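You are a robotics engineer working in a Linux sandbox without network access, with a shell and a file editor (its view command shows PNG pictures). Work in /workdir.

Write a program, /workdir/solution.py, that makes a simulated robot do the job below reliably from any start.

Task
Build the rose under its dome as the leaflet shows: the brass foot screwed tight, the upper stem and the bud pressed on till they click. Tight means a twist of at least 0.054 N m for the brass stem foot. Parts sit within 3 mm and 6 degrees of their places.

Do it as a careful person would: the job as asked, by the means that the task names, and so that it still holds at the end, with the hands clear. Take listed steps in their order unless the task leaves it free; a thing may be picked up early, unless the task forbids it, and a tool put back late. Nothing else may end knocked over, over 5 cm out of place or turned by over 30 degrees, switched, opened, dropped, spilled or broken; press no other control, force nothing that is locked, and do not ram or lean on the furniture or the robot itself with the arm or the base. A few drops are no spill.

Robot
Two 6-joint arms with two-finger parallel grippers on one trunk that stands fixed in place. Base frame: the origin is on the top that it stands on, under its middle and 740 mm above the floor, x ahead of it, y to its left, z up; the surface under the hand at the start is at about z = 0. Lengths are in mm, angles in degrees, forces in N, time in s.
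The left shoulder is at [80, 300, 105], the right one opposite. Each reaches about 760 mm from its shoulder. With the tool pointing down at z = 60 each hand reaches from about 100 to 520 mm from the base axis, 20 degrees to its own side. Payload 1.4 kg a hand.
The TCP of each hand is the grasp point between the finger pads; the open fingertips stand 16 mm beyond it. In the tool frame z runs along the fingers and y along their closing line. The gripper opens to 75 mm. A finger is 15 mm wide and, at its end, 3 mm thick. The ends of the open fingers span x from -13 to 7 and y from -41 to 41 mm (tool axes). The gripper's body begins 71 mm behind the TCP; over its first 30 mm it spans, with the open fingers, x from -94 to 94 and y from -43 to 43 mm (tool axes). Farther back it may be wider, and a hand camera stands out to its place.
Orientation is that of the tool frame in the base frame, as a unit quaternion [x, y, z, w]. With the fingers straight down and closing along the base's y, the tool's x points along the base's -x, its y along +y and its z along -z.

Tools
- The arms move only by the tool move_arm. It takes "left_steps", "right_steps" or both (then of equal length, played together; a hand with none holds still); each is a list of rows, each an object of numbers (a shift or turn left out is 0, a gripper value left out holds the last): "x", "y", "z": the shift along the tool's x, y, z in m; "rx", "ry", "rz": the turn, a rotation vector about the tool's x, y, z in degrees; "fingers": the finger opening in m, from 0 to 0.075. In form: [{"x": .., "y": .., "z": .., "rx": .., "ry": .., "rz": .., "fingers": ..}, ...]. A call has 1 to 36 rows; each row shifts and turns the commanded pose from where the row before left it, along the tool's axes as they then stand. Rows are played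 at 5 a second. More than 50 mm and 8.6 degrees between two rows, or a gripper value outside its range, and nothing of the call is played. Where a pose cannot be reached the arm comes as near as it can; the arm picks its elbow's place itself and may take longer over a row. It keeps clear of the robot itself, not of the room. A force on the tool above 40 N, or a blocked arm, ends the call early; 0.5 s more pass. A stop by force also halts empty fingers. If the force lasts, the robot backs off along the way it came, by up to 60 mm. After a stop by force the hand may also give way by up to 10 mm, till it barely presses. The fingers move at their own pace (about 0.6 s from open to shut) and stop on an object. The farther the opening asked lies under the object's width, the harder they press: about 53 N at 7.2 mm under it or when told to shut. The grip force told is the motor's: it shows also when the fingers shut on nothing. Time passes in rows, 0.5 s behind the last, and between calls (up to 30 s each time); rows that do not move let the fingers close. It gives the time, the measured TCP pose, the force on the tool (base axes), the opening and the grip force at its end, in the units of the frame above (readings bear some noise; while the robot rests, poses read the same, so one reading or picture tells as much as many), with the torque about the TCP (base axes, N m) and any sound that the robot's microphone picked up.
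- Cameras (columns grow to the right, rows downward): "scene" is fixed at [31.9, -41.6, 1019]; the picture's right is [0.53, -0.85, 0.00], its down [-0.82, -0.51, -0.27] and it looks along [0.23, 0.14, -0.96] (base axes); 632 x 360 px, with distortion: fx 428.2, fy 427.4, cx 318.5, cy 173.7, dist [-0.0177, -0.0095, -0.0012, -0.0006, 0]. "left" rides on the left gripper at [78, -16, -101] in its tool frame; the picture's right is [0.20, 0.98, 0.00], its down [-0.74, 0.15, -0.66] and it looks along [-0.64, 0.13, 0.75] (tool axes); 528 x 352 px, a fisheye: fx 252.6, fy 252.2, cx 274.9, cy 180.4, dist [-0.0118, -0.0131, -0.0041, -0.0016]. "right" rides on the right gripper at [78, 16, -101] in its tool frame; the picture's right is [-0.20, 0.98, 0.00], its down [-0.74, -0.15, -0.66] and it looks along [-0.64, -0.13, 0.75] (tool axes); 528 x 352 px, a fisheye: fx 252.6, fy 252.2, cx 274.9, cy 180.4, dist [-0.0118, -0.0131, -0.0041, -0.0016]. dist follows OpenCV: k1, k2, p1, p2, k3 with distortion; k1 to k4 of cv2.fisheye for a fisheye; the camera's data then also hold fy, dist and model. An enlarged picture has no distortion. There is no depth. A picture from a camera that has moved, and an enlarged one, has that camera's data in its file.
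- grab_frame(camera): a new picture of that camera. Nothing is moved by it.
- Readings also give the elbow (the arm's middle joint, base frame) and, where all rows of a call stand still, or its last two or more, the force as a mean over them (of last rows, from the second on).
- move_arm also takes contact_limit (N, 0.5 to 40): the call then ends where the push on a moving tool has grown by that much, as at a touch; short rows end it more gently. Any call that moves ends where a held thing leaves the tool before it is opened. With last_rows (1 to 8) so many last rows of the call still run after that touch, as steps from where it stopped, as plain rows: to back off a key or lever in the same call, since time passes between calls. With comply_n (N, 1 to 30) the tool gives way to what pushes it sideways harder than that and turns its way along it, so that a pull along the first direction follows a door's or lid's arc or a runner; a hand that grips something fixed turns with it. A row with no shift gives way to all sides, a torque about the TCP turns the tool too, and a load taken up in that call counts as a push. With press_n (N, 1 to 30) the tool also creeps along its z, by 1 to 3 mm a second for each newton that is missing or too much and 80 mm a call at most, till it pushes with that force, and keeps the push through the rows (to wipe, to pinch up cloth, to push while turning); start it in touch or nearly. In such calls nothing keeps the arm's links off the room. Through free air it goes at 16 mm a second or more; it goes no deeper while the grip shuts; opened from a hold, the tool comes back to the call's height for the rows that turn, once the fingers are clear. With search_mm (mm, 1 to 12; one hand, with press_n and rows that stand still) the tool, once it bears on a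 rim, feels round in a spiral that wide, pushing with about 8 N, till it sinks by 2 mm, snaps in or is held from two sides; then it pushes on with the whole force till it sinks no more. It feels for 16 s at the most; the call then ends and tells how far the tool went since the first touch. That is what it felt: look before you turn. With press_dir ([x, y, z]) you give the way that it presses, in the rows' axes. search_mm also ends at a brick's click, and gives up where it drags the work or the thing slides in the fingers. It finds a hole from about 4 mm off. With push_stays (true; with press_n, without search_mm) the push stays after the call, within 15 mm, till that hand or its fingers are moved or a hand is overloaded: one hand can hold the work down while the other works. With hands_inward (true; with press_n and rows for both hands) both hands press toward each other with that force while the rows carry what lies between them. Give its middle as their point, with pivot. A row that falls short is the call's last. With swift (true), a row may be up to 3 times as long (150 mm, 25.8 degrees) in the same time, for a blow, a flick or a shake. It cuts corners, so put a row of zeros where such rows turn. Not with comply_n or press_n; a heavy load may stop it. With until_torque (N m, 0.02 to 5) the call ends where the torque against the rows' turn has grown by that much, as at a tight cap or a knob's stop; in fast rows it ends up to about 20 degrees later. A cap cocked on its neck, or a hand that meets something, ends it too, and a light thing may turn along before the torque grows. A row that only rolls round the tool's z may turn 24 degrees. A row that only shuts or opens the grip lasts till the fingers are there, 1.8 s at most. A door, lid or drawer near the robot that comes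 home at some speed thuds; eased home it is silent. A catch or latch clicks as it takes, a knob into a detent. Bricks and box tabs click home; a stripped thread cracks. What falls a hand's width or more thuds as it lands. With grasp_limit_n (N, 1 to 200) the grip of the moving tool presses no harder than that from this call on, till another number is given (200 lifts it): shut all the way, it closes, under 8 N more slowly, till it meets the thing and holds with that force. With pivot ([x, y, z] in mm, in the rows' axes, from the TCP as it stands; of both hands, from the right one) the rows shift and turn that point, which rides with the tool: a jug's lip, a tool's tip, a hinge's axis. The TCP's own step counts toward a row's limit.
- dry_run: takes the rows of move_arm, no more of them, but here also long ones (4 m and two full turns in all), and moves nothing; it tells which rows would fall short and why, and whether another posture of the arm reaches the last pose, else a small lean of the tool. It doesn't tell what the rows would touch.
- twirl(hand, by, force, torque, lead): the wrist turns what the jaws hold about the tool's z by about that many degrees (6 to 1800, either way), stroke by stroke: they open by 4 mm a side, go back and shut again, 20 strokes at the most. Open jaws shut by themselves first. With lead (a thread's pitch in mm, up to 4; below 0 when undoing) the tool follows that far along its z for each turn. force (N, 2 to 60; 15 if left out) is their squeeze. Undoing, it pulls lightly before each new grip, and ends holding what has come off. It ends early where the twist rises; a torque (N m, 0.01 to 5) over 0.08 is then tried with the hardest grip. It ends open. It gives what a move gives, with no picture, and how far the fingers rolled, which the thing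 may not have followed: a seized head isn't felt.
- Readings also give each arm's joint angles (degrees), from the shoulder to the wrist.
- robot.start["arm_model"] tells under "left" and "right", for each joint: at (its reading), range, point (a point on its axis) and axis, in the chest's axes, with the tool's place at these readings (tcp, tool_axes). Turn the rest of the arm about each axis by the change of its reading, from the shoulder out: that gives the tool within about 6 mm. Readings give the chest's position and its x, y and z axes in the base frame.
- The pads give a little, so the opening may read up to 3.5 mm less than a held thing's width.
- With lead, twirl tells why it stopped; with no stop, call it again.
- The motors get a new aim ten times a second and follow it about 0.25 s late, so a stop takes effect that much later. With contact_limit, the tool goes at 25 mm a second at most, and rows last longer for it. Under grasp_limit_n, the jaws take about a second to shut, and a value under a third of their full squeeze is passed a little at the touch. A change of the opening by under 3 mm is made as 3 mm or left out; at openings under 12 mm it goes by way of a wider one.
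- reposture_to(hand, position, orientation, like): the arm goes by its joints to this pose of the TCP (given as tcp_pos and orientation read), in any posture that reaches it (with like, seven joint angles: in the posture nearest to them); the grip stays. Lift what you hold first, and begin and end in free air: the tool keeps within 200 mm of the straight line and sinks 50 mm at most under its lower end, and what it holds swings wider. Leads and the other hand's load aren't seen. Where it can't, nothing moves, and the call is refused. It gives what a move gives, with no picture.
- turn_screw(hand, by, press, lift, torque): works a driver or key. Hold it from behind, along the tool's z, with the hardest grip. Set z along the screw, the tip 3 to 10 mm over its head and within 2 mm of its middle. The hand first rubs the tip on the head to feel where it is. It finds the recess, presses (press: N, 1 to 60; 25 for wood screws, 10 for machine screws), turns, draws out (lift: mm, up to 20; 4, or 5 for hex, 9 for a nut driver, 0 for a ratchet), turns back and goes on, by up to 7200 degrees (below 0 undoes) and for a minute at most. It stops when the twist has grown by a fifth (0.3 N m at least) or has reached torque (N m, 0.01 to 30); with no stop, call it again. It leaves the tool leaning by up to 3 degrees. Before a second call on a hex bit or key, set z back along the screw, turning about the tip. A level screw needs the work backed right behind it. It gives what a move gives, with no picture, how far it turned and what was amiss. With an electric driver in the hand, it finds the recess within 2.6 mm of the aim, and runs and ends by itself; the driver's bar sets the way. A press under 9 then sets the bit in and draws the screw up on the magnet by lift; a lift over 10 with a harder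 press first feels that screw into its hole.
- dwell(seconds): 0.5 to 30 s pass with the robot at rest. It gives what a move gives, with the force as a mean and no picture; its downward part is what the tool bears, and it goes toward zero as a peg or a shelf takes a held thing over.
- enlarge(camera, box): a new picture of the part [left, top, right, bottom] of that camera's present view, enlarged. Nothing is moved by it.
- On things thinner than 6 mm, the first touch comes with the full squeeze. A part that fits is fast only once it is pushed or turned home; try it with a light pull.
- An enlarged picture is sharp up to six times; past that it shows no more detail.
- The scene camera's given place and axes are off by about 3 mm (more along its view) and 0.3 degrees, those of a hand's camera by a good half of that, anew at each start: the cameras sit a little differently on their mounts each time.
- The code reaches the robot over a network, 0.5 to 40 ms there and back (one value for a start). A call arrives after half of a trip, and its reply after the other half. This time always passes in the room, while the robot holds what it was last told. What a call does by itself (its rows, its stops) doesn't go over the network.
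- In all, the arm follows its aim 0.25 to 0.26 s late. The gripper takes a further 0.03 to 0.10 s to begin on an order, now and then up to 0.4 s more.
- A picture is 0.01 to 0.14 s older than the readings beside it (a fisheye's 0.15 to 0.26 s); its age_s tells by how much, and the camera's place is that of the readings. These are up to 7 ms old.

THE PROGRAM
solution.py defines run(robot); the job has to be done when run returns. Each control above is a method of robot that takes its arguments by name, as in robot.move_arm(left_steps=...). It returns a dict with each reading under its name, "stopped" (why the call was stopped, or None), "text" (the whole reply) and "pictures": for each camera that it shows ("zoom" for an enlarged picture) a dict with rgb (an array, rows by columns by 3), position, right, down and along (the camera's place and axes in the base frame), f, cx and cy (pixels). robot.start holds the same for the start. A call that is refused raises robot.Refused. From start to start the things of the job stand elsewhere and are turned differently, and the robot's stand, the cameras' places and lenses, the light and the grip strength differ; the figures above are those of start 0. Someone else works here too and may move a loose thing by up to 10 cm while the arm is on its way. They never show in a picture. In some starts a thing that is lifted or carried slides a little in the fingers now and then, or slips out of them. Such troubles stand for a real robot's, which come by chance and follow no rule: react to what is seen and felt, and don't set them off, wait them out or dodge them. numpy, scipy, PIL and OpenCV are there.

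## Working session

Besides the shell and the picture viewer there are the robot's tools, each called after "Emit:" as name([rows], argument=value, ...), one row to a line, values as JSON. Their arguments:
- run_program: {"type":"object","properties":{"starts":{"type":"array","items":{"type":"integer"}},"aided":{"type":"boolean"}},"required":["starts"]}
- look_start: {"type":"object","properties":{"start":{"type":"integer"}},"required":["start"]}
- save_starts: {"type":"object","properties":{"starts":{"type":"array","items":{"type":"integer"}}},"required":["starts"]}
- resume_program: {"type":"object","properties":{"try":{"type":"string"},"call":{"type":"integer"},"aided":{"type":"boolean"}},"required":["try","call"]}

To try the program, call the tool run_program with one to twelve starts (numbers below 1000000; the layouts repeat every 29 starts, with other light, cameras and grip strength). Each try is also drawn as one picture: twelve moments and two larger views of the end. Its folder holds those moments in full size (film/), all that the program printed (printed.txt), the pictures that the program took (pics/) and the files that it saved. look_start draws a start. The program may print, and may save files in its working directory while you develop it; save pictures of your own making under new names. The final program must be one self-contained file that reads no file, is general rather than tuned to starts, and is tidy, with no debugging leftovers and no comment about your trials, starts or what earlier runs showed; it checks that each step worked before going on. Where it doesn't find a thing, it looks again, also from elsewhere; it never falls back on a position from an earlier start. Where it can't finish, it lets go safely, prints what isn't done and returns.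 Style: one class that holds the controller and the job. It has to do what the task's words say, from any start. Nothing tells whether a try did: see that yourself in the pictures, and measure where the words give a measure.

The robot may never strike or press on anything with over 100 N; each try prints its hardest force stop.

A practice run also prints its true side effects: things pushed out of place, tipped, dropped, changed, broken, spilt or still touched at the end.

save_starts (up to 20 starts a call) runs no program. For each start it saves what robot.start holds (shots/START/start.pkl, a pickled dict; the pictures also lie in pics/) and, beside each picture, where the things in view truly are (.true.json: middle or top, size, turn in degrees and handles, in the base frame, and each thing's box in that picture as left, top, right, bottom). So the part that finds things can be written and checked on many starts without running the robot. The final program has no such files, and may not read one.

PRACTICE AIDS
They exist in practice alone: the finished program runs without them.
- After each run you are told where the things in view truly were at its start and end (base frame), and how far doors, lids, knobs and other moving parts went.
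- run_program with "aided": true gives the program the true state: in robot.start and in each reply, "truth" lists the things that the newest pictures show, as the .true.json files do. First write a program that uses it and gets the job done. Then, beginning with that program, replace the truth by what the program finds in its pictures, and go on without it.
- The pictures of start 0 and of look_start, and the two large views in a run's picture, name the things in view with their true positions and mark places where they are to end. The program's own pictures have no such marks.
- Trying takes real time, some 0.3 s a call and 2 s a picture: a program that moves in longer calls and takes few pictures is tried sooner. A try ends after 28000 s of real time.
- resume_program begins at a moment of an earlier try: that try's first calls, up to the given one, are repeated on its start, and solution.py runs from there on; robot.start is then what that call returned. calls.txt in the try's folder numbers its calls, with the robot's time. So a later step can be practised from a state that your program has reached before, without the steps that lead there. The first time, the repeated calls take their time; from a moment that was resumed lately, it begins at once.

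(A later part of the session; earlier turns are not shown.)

```bash
cd /workdir; cmp solution.py tmp/final_c13.py && echo same; wc -l src/*
```

```text
same
   267 src/a_geometry.py
   155 src/b_parts.py
   415 src/c_vision.py
   388 src/d_motion.py
   272 src/e_look.py
   213 src/f_find.py
   142 src/g_plan.py
   290 src/h_handle.py
   115 src/i_job.py
  2257 total
```

```bash
cd /workdir; cat src/i_job.py
```

```text
    # ---- The job ----

    def retract(self, hand):
        """From the start pose back and up, away from whatever stands ahead."""
        self.anchor(hand)
        x, y, z = self.tool(hand)[:3, 3]
        back = pose(DOWNWARD, [max(x - 55, min(x, 230)), y, min(z + 25, 155)])
        up = pose(turn(1, -25) @ DOWNWARD, [np.clip(x - 95, 245, 270), y, 235])
        for goal, stride in ((back, 15), (up, 25)):
            count = 2 + int(norm(goal[:3, 3] - self.tool(hand)[:3, 3]) / stride)
            self.follow(hand, np.linspace(self.joints(hand), self.solve(hand, goal), count)[1:], 30)

    def withdraw(self):
        """After trouble: empty fingers draw back out of tight places, and a load is lifted clear."""
        if all(self.held.values()):
            self.let_go(next(hand for hand in HANDS if self.held[hand].grip is PARTS[self.held[hand].name].below))
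        for hand in sorted(HANDS, key=lambda hand: bool(self.held[hand])):
            load = self.held[hand]
            if load:
                self.things.pop(load.name, None)
            elif self.readings[hand + '_gripper_force'] > 2:
                self.grip(hand, self.opening(hand) + 8, 8)
            for _ in range(3):
                if self.clearance(hand, self.joints(hand)[None])[0] < 10:
                    goal = shifted(self.tool(hand), 15 * UP) if load else backed(self.tool(hand), 15)
                    with suppress(RuntimeError):
                        self.slide(hand, goal, 4, learn=False)

    def fetch(self, name):
        """Takes a part up, or first a loose thing that is in its way."""
        self.find(name)
        T = self.things[name]
        if name in SEATED and self.is_seated(name):
            return self.check_seat(min(HANDS, key=lambda hand: norm(self.tool(hand)[:3, 3] - T[:3, 3])), name, False)
        plan = self.plan_pick(name, T)
        if plan.score <= 0 or (name in self.parked and not plan.direct):
            for other in set(ORDER) & set(self.things) - {name, *self.built}:
                if self.plan_pick(name, T, [other]).worth > plan.worth + 20:
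                    aside = self.plan_pick(other, self.things[other])
                    if aside.score > 0:
                        return self.lift(aside)
        if plan.score < -18:
            del self.things[name]
            raise RuntimeError('the %s cannot be reached' % PARTS[name].title)
        self.lift(plan)

    def advance(self, name):
        """Takes the next step toward having a part on its seat, from whatever state the work is in."""
        hand = next((hand for hand in HANDS if self.held[hand]), None)
        load = hand and self.held[hand]
        self.find('plinth')
        if not load or load.name != 'dome':
            self.find('dome')
        if not load:
            return self.screw() if name in self.built else self.fetch(name)
        if load.name == name and load.worn < 3:
            if load.grip is PARTS[name].below:
                return self.hand_over(hand)
            score, spun = self.rate_seat(hand, name, inverse(load.pose))
            if load.grip is PARTS[name].grip and tilt_of(load.rest) < 45 and score > 0:
                return self.mount_load(hand, spun)
        load.worn += 1
        self.park(hand)

    def is_done(self, name):
        return name in self.built and (self.tight or name != 'foot')

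    def persist(self, step, done=None, patience=14):
        """Repeats a step till its aim is met, or else till it has run through."""
        troubles, self.repeats = [], 0
        for _ in range(50):
            try:
                if done and done():
                    return
                step()
                if not done:
                    return
            except Exception as trouble:
                self.note('TROUBLE', trouble if type(trouble) is RuntimeError else traceback.format_exc(), level=0)  # dev
                troubles.append(str(trouble)[:40])
                self.repeats = troubles.count(troubles[-1])
                if len(troubles) >= patience:
                    raise RuntimeError(trouble) from None
                with suppress(RuntimeError):
                    self.withdraw()
        raise RuntimeError('the work makes no headway')

    def finish(self):
        """Puts down what is still held and takes the hands away."""
        for hand in HANDS:
            with suppress(RuntimeError):
                self.persist(lambda: self.held[hand] and self.park(hand), patience=3)
        for hand in sorted(HANDS, key=lambda hand: -self.tool(hand)[2, 3]):
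            with suppress(RuntimeError):
                self.persist(lambda: self.lookout(hand), patience=3)

    def run(self):
        try:
            for hand in HANDS:
                self.persist(lambda: self.retract(hand))
            self.persist(self.survey)
            for name in ORDER:
                self.checkpoint(name)  # dev
                self.persist(self.refresh)
                self.persist(lambda: self.advance(name), lambda: self.is_done(name))
        except Exception as trouble:
            missing = ', '.join(PARTS[name].title for name in ORDER if not self.is_done(name))
            print('Stopped, because %s. Not done: %s.' % (trouble, missing))
        self.finish()
        self.note('END', self.built, level=0)  # dev


def run(robot):
    RoseBuilder(robot).run()
```

```bash
cd /workdir; cat src/b_parts.py src/f_find.py
```

```text
AREA = ((60., 590.), (-520., 600.))
CELL = 2.
BOARD_TOP = 9.
BOARD_HALF = np.array([135., 310., BOARD_TOP])
BOARD_PEGS = np.array([(60, 235), (40, 136), (-60, -226)], float)
LEAFLET_HALF = np.array([40., 220., 160.])
GREEN, RED, BRASS = 1, 2, 3
ABOVE_DOME = 200.
ABOVE_PARTS = 60.
STANDOFF = 32.
LIFT = 42.
AMPLE = 14.
NIP = 0.11
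SPINS = np.arange(0, 360, 10.)


def solid(profile, regular=999, wires=(), vague=0.01, **details):
    """A solid of revolution: (radius, height) from the middle of its foot to its top, and further edges.

    Above the height called regular its outline is too ragged to be fitted; vague is the doubt in its size (%)."""
    profile = np.array(profile, float)
    return SimpleNamespace(profile=profile, radius=profile[:, 0].max(), middle=profile[:, 1].max() / 2,
                           regular=regular, wires=wires, vague=vague, **details)


def painted(profile, paints, **details):
    """A solid with convex patches of colour: paints gives each colour from a height on."""
    shape = solid(profile, **details)
    bands = [(a, b) for a, b in zip(shape.profile, shape.profile[1:]) if b[1] > a[1]]
    patches = [np.r_[ring(*a, 12), ring(*b, 12)] for a, b in bands] + [np.resize(w, (26, 3)) for w in shape.wires]
    shape.patches = np.array(patches)
    shape.paints = [[colour for start, colour in paints if start <= p[:, 2].min()][-1] for p in patches]
    return shape


def hold(height, depth, width, opening, force, release=None, push=0):
    """A way to grip: height on the part, depth along the fingers, width there, opening before, force, and after.

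    With a push the fingertips follow the part's slope down while they close."""
    return SimpleNamespace(height=height, depth=depth, width=width, opening=opening, force=force,
                           release=release or opening, push=push)


SOCKET = [(0, 8), (2.8, 8), (2.8, 1.9), (4.7, 0), (7, 0), (7, 10.5)]
BLADE_EDGE = np.array([(8.2, 4.2, 5.3), (11.6, 7.6, 7.5), (15.5, 10.5, 9.5), (20.3, 12.3, 11.3), (25.2, 12.3, 12.1),
                       (30, 10.9, 12.4), (33.9, 8.4, 12.6), (37.3, 5, 12.2), (40.3, 0, 11)])
BLADE = np.r_[BLADE_EDGE, BLADE_EDGE[-2::-1] * [1, -1, 1]]

# hull: cylinders (radius, bottom, top) round the part. seat: its height on the plinth. entry: how far above its
# seat it meets what it goes on. stop: how far above its seat it is lowered. rests: the tilts at which it may lie.
# grip and tilts: how it is held for mounting. below and above: how it is passed from hand to hand.
PARTS = {
    'plinth': solid([
        (0, 0.5), (61.2, 0.5), (62.65, 2), (62.65, 9.8), (62.15, 11.4), (60.85, 12.9), (58.9, 14), (56.3, 14.7),
        (53.4, 15), (47.75, 15), (47.75, 19.9), (45.15, 23.1), (7.35, 23.1), (7.35, 35), (6.4, 36), (2.8, 36),
        (2.8, 43.4), (1.8, 45), (0, 45)], title='plinth', hull=[(63, 0, 15), (48, 15, 23), (8, 23, 45)], seat=0),
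    'moss': painted(
        [(8.4, 0), (27.5, 0), (29, 4), (27.6, 9), (21.4, 11.8), (8.4, 12), (8.4, 0)], [(0, GREEN)],
        title='moss ring', hull=[(29, 0, 12)], seat=23.1, entry=22, stop=0.8, weight=0.1, rests=(0, 180),
        grip=hold(6, 13, 56, 72, 6), tilts=(0, 6, 12), below=hold(6, 13, 56, 72, 6), above=hold(6, 13, 56, 72, 6)),
    'foot': painted([
        (0, 8), (3.2, 8), (3.2, 2), (4.6, 0), (9.7, 0), (9.7, 15.5), (8.9, 15.5), (6, 19.1), (3.5, 19.1), (3.5, 33.1),
        (6.1, 35.1), (6.1, 36.2), (3.3, 36.2), (3.3, 46.7), (2.2, 46.7), (2.2, 53.2), (1, 56.1), (0, 56.1)],
        [(0, BRASS), (19, GREEN)], title='brass foot', hull=[(10, 0, 19), (6, 19, 37), (3.5, 37, 56)], seat=36,
        entry=9, stop=4.8, weight=0.3, rests=(0, 98), grip=hold(9, 12.3, 18, 32, 25), tilts=(0, 6, 12),
        below=hold(7.5, 12.3, 18, 32, 20), above=hold(42.5, 12, 6, 22, 25)),
    'leaf': painted(
        [(3.7, 0), (7.4, 0), (7.4, 9.4), (6.9, 10.1), (3.7, 10.1), (3.7, 0)], [(0, GREEN)], title='leaf trio',
        wires=[BLADE @ turn(2, a) for a in (0, 120, 240)], hull=[(7.5, 0, 10), (41, 4, 13)], seat=72.2, entry=20,
        stop=5, weight=0.05, rests=(0, 25, 180), grip=hold(8.5, 13.5, 13.6, 21, 15, 19, 6), tilts=(12, 6, 0),
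        below=hold(1.5, 14, 13.6, 21, 15), above=hold(8.5, 13.5, 13.6, 21, 15, 19)),
    'stem': painted(SOCKET + [
        (6.4, 11.1), (3.6, 11.1), (3.6, 15.1), (8.5, 19.1), (8.5, 28.3), (3.4, 28.3), (3.4, 34.8), (2.3, 34.8),
        (2.3, 41.1), (1.3, 43.6), (0, 43.6)], [(0, GREEN)], title='upper stem', hull=[(8.5, 0, 28), (3.5, 28, 44)],
        seat=82.7, entry=9.5, stop=2, weight=0.05, rests=(0, 86, 112), grip=hold(23.5, 12.3, 16, 32, 30),
        tilts=(6, 0, 12, 18, 24), below=hold(4.5, 12.3, 13, 28, 20), above=hold(24.5, 12.3, 16, 32, 20)),
    'cup': painted([
        (3.8, 0), (9, 0), (13, 1.3), (16.8, 3), (19.5, 4.8), (22, 7), (24.6, 9.8), (26.9, 13), (28.8, 16.4),
        (33.5, 27), (26, 27), (22, 17.1), (7, 2.9), (7, 5.8), (3.8, 5.8), (3.8, 0)], [(0, RED)], regular=17, vague=3,
        title='petal cup', hull=[(18, 0, 6), (29, 6, 26)], seat=110.5, entry=16, stop=0.8, weight=0.1,
        rests=(0, 30, 180), grip=hold(25, 6, 58, 75, 6), tilts=(0, 6, 12, 18),
        below=hold(20, 12, 58, 75, 6), above=hold(25, 6, 58, 75, 6)),
    'bud': painted(
        SOCKET + [(12.6, 13), (16, 17), (18.1, 22), (19.25, 28), (18.3, 34.8), (12.8, 41), (0, 41)],
        [(0, GREEN), (10, RED)], regular=30, vague=1.5, title='bud', hull=[(7, 0, 11), (19, 11, 41)], seat=117.5,
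        entry=9, stop=2, weight=0.15, rests=(0, 70, 180), grip=hold(29.5, 12, 36.5, 50, 30), tilts=(18, 12, 24, 30, 36),
        below=hold(4.5, 12.3, 13, 28, 25), above=hold(29.5, 12, 36.5, 50, 20)),
    'dome': solid([
        (49.5, 0), (51.8, 0), (51.8, 4.8), (51.4, 4.8), (51.4, 114), (49.7, 124.4), (44.6, 133.9), (36.4, 142.1),
        (25.7, 148.4), (15.9, 151.8), (10.9, 152.9), (5.9, 157), (5.9, 162), (12, 166), (12, 176), (6.5, 180.4),
        (0, 181)], title='dome', hull=[(53, 0, 134), (38, 134, 154), (12, 154, 181)], seat=15, entry=156, stop=1.2,
        weight=1., grip=hold(171, 6, 22.5, 44, 200), tilts=(45, 37, 53, 61, 69), below=None),
}
LOOSE = ('moss', 'foot', 'leaf', 'stem', 'cup', 'bud')
ORDER = (*LOOSE, 'dome')
CLICKING = ('stem', 'bud')
# How far above or below its seat, and how tilted, a part may be seen once it has been let go there.
SEATED = {'moss': (4, 7), 'foot': (7, 7), 'leaf': (4.5, 7), 'cup': (2.8, 7), 'dome': (3, 1.6)}

# The dome's knob and the band round its rim; the glass has faint, double edges.
DOME_KNOB = solid([(0, 152.9), *PARTS['dome'].profile[10:]])
DOME_BRASS = solid(DOME_KNOB.profile, wires=[ring(51.9, -0.2), ring(51.9, 4.6)])

# The outer and the back edge of a finger that is wide open.
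FINGER_EDGES = ([(6.07, 53.18, -31.45), (5.9, 45.13, -11.86), (5.56, 40.7, 14), (5.68, 40, 15.85), (5.69, 38.7, 15.85)],
                [(-19.72, 37.68, -0.34), (-44.52, 39.36, -27.66)])
FINGERS = SimpleNamespace(profile=None, middle=0, vague=0.01,
                          wires=[np.array(edge) * [1, side, 1] for edge in FINGER_EDGES for side in (1, -1)])


def leaflet_pose(edge):
    """The pose of a box behind the leaflet's face, from the pose of its lower edge."""
    return edge @ pose(turn(1, 26.8)) @ pose(None, [LEAFLET_HALF[0], 0, LEAFLET_HALF[2] - 15])


def grasp_pose(grip, tilt, spin):
    """The tool in a part's frame; a positive tilt lowers the camera beside the part."""
    R = turn(2, spin) @ turn(1, -np.asarray(tilt, float)) @ DOWNWARD
    return pose(R, grip.height * UP - R @ [1, 0, grip.depth])


def hull_points(name, gap=30.):
    """Points on a part's hull."""
    return np.concatenate([ring(radius, h, 8)[1:] for radius, bottom, top in PARTS[name].hull
                           for h in np.linspace(bottom, top, 2 + int((top - bottom) / gap))])


def assembly(names):
    """The plinth with these parts on it, as one solid."""
    pieces = [PARTS[name].profile + [0, PARTS[name].seat] for name in ['plinth', *names]]
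    a, b = np.concatenate([p[:-1] for p in pieces]), np.concatenate([p[1:] for p in pieces])
    levels = np.unique(a[:, 1].round(3))
    heights = (levels[:, None] + [-1e-3, 1e-3]).ravel()
    t = (heights[:, None] - a[:, 1]) / (b[:, 1] - a[:, 1] + 1e-9)
    radii = np.where((t >= 0) & (t <= 1), a[:, 0] + t * (b[:, 0] - a[:, 0]), 0).max(1)
    outer = np.c_[radii, np.repeat(levels, 2)].astype(np.float32)
    return solid(cv2.approxPolyDP(outer, 0.08, False)[:, 0])


def grounded(name, R):
    """The pose of a part that is turned by R and touches the floor, with its middle over the origin."""
    shape = PARTS[name]
    return pose(R, -np.r_[R[:2, 2] * shape.middle, (shape.patches @ R[2]).min()])


def rest_poses(name, place):
    """Poses in which a part may lie with its middle over a place on the floor."""
    shape, poses = PARTS[name], []
    for tilt in shape.rests:
        yaw, spin = grid(np.arange(0, 360, 20 + 40 * bool(shape.wires)) if tilt % 180 else [0],
                         np.arange(0, 120, 20) if shape.wires else [0])
        poses += [shifted(grounded(name, R), place) for R in turn(2, yaw) @ turn(1, tilt) @ turn(2, spin)]
    return poses

    # ---- Finding things ----

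    def survey(self):
        """Calibrates both arms, and finds the furniture and all things."""
        if self.board is None:
            for hand in HANDS:
                self.lookout(OTHER[hand])
                self.measure_mount(hand)
                for q in (*LOOKOUTS, HOME):
                    self.lookout(hand, q)
                    self.seek_plinth(hand)
            self.find('plinth')
            for hand in HANDS:
                self.study_plinth(hand, (280, 380))
            self.find_furniture()
        self.find('dome')
        self.ceiling = ABOVE_PARTS
        for hand in HANDS:
            self.study_plinth(hand, (160, 230))
        self.seek_parts(self.glances)
        self.ceiling = 0

    def find_furniture(self):
        """Finds the board and the leaflet's lower edge by their outlines."""
        corners = BOARD_HALF * [(1, 1, 0), (1, -1, 0), (-1, -1, 0), (-1, 1, 0), (1, 1, 0)]
        board, board_fit = best_placing(fused(self.glances, BOARD_TOP, edge_maps), corners, np.arange(-15, 15.1, 0.75))
        beyond = apply(inverse(board), map_points(0))[..., 0] > BOARD_HALF[0] + 10
        edge, edge_fit = best_placing(fused(self.glances, 1, edge_maps), np.array([(0, -210., 0), (0, 210, 0)]),
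                                      np.arange(-9, 9.1, 0.75), beyond)
        self.note('furniture', board[:3, 3], board_fit, edge[:3, 3], edge_fit)  # dev
        if min(board_fit, edge_fit) < 0.2:
            raise RuntimeError('board and leaflet were not found')
        self.board, self.leaflet = board, leaflet_pose(edge)

    def seek_plinth(self, hand):
        """Sights the plinth where a wide picture shows a large circle."""
        maps = edge_maps(*top_view(self.glance(hand), 16))
        votes = np.max([outline_votes(maps, ring(r)) for r in range(52, 77, 4)], 0)
        known = self.things.get('plinth')
        return any(self.sight_plinth(hand, pose(None, [*place, BOARD_TOP]), 35)
                   for place, strength in map_peaks(votes, 2, 60)
                   if strength > 0.28 and (known is None or norm(place - known[:2, 3]) < 150))

    def seek_dome(self, hand):
        """Fits the dome where a wide picture shows brass at the height of its knob."""
        brass = fused([self.glance(hand)], 180, colours)[BRASS - 1]
        for place, strength in map_peaks(cv2.GaussianBlur(brass, (0, 0), 8 / CELL), 3, 40):
            if strength > 0.08:
                T, spread = pose(None, [*place, self.floor_height([*place, 0])]), covariance(12, 1.5, 0.7)
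                if 'bud' in self.built and self.thing_distances(T[:3, 3] + 10 * UP, ['plinth']) < 0:
                    T, spread = self.seat('dome'), covariance(6, 3, 2.5)
                view = self.close_up(hand, 'dome', T, 20)
                fit = locate(view, PARTS['dome'], [T], spread, 20, T)
                self.report('dome %.2f' % strength, 'dome', view, fit, T)  # dev
                if fit.quality > 0.42 and fit.shown > 0.5:
                    self.things['dome'] = fit.pose
                    return True
        return False

    def unexplained(self, views):
        """The place where the pictures show most of the parts' colours apart from the known things, or None."""
        face = [(-LEAFLET_HALF[0], y, z) for y in (-230, 230) for z in (38 - LEAFLET_HALF[2], LEAFLET_HALF[2])]
        brass = {'dome': [np.r_[ring(20, 150), ring(20, 186)], np.r_[ring(55, -2), ring(55, 7)]],
                 'plinth': [np.r_[ring(14, 20), ring(14, 50)]]}
        for view in views:
            cover(view, apply(self.leaflet, face))
            for name, T in self.things.items():
                for patch in brass.get(name, ()):
                    cover(view, apply(T, patch))
                if name not in brass:
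                    mask_part(view, name, T)
        score = cv2.GaussianBlur(fused(views, 16, colours).sum(0), (0, 0), 14 / CELL)
        for place, strength in map_peaks(score, 12, 35):
            if strength > 0.08 and all(norm(place - false) > 25 for false in self.false_places):
                self.note('blob', place, strength)  # dev
                return place
        return None

    def inspect(self, place):
        """Looks at what lies at a place from two sides, or more if in doubt, and notes the loose parts there."""
        point, views, fit = np.r_[place, self.floor_height([*place, 0]) + 12], [], None
        known = {name: self.things[name] for name in self.built}

        def best_fit():
            for view in views:
                read_colours(view, known)
            return identify(views, [name for name in LOOSE if name not in known], point - 12 * UP, self.floor_height)

        hands = sorted(HANDS, key=lambda hand: norm(point - arm_base(hand)))
        for hand, elevation in product(hands, ((60, 88), (20, 40), (40, 65))):
            self.lookout(OTHER[hand])
            if len(self.viewpoints(hand, point, (160, 300), elevation)) < 20:
                continue
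            self.look_at(hand, point, (160, 220), elevation, [self.joints(hand)] * (len(views) > 1))
            views.append(self.take(hand, point, 62))
            fit, lead = best_fit()
            self.note('lead', fit.name, lead, len(views))  # dev
            if len(views) > (3 if fit.name == 'bud' and fit.likeness > 0.5 and lead < 0.12 else 1):
                break
        while fit and fit.likeness > 0.5:
            for view in views: self.report('inspect', fit.name, view, fit, pose(None, point))  # dev
            before, upright = self.things.get(fit.name), self.standing(fit.name, fit.pose)
            self.things[fit.name] = known[fit.name] = fit.pose if upright is None else upright
            anew = before is None or norm(before[:3, 3] - fit.pose[:3, 3]) > 15
            if anew and self.thing_distances(point, [fit.name]) < 12:
                return
            fit = best_fit()[0] if set(LOOSE) - set(known) else None
        self.note('false place', place, fit and fit.name, fit and fit.likeness)  # dev
        if self.thing_distances(point, LOOSE) > 12:
            self.false_places.append(place)

    def seek_parts(self, views):
        """Inspects each place that the pictures leave unexplained."""
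        for _ in range(12):
            place = self.unexplained(views)
            if place is None:
                return
            self.inspect(place)
            for view in views:
                cover(view, np.r_[ring(22, 5), ring(22, 25)] + [*place, 0])

    def seek_on_plinth(self, name, by_edges=False):
        """Looks from both sides whether a part has fallen onto the plinth or the rose; tells whether it has.

        On the moss a part may show by its edges only."""
        plinth, views = self.things['plinth'], []
        points = apply(plinth, np.transpose(grid(*[np.arange(-70, 71, 5)] * 2, np.arange(15, 150, 5))))
        middle, votes = apply(plinth, [0, 0, 35 + 8 * len(self.built)]), 1
        for hand in HANDS:
            self.lookout(OTHER[hand])
            self.look_at(hand, middle, (210, 260), (25, 50))
            views.append(self.take(hand, middle, 95))
            read_colours(views[-1], self.things)
            strange = np.isin(views[-1].paints, list({GREEN, RED} & set(PARTS[name].paints))).astype(np.float32)
            votes = votes * sample(cv2.GaussianBlur(strange, (0, 0), 3), project(views[-1], points)[None] / 4)[0]
        self.note('plinth votes', name, votes.max(), points[votes.argmax()])  # dev
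        if votes.max() > 0.06:
            fit = identify(views, [name], points[votes.argmax()] - 8 * UP)[0]
            if fit.score < 1:
                fit = max(fit, tumbled(views, name, votes @ points / votes.sum()), key=lambda fit: fit.score)
            for view in views: self.report('fallen', name, view, fit, plinth)  # dev
            if fit.likeness > 0.5 or fit.score > 0.85:
                self.things[name] = fit.pose
        if by_edges and name not in self.things:
            fit = resting_near(views, name, apply(plinth, np.r_[ring(20, 35, 5)[1:], ring(42, 21, 9)[1:]]), 18)
            for view in views: self.report('edges', name, view, fit, plinth)  # dev
            if fit.quality > 0.45:
                self.things[name] = fit.pose
        return name in self.things

    def seek(self, hand, name):
        """Looks for a thing from where the hand is; tells whether it is known then."""
        if name in LOOSE:
            self.seek_parts([self.take(hand)])
            return name in self.things
        return self.seek_dome(hand) if name == 'dome' else self.seek_plinth(hand)

    def find(self, name):
        """Looks for a thing that isn't known: from where the hands are, from the lookouts, and all over from near."""
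        if name in self.things or (name in LOOSE and self.seek_on_plinth(name)):
            return
        if any(self.seek(hand, name) for hand in HANDS):
            return
        ceiling = self.ceiling
        self.ceiling = max(ceiling, ABOVE_PARTS if name in LOOSE else ABOVE_DOME if name == 'dome' else 170)
        try:
            for q, hand in product((HOME, *LOOKOUTS), HANDS):
                self.lookout(OTHER[hand])
                self.lookout(hand, q)
                if self.seek(hand, name):
                    return
            self.false_places = []
            for y, x in product((0, 150, 300, 450, -150, -300, -450), (180, 320, 460)):
                hand = HANDS[y < 0]
                self.lookout(OTHER[hand])
                with suppress(RuntimeError):
                    self.look_at(hand, np.array([x, y, 20.]), (240, 320), (40, 85))
                if self.seek(hand, name):
                    return
        finally:
            self.ceiling = ceiling
        if not (name in LOOSE and self.seek_on_plinth(name, by_edges=True)):
            raise RuntimeError('the %s was not found' % PARTS[name].title)

    def refresh(self):
        """Brings both hands home and looks whether a part has turned up at a new place."""
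        for hand in HANDS:
            self.lookout(hand)
        self.seek_parts([self.take(hand) for hand in HANDS])

    def watch(self, eye):
        """A resting hand checks that dome and plinth stand where they were seen."""
        middles = {name: apply(self.things[name], [0, 0, PARTS[name].middle]) for name in ('plinth', 'dome')
                   if name in self.things and name not in self.built}
        middles = {name: middle for name, middle in middles.items() if self.in_sight(eye, middle)}
        if self.ceiling > ABOVE_PARTS or self.held[eye] or not middles:
            return
        points = np.array(list(middles.values()))
        view = self.take(eye, points.mean(0), norm(points[0] - points[-1]) / 2 + 100)
        load = self.held[OTHER[eye]]
        if load and load.name != 'dome':
            mask_part(view, load.name, self.tool(OTHER[eye]) @ load.pose)
        for name in middles:
            T = self.things[name]
            if name == 'plinth':
                self.mask_built(view, T)
            fit = locate(view, PARTS[name], [T], covariance(4, 2, 0.5), 6, T, 1)
            self.note('watch', eye, name, fit.quality, fit.shown, fit.pose[:3, 3] - T[:3, 3], level=2)  # dev
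            if fit.quality < 0.35 and fit.shown > 0.6:
                self.show(view, [(PARTS[name], fit.pose)], 'watch %.2f' % fit.quality)  # dev
                if self.seek(eye, name) and norm(self.things[name][:3, 3] - T[:3, 3]) > 12:
                    raise RuntimeError('the %s has been moved' % PARTS[name].title)
```

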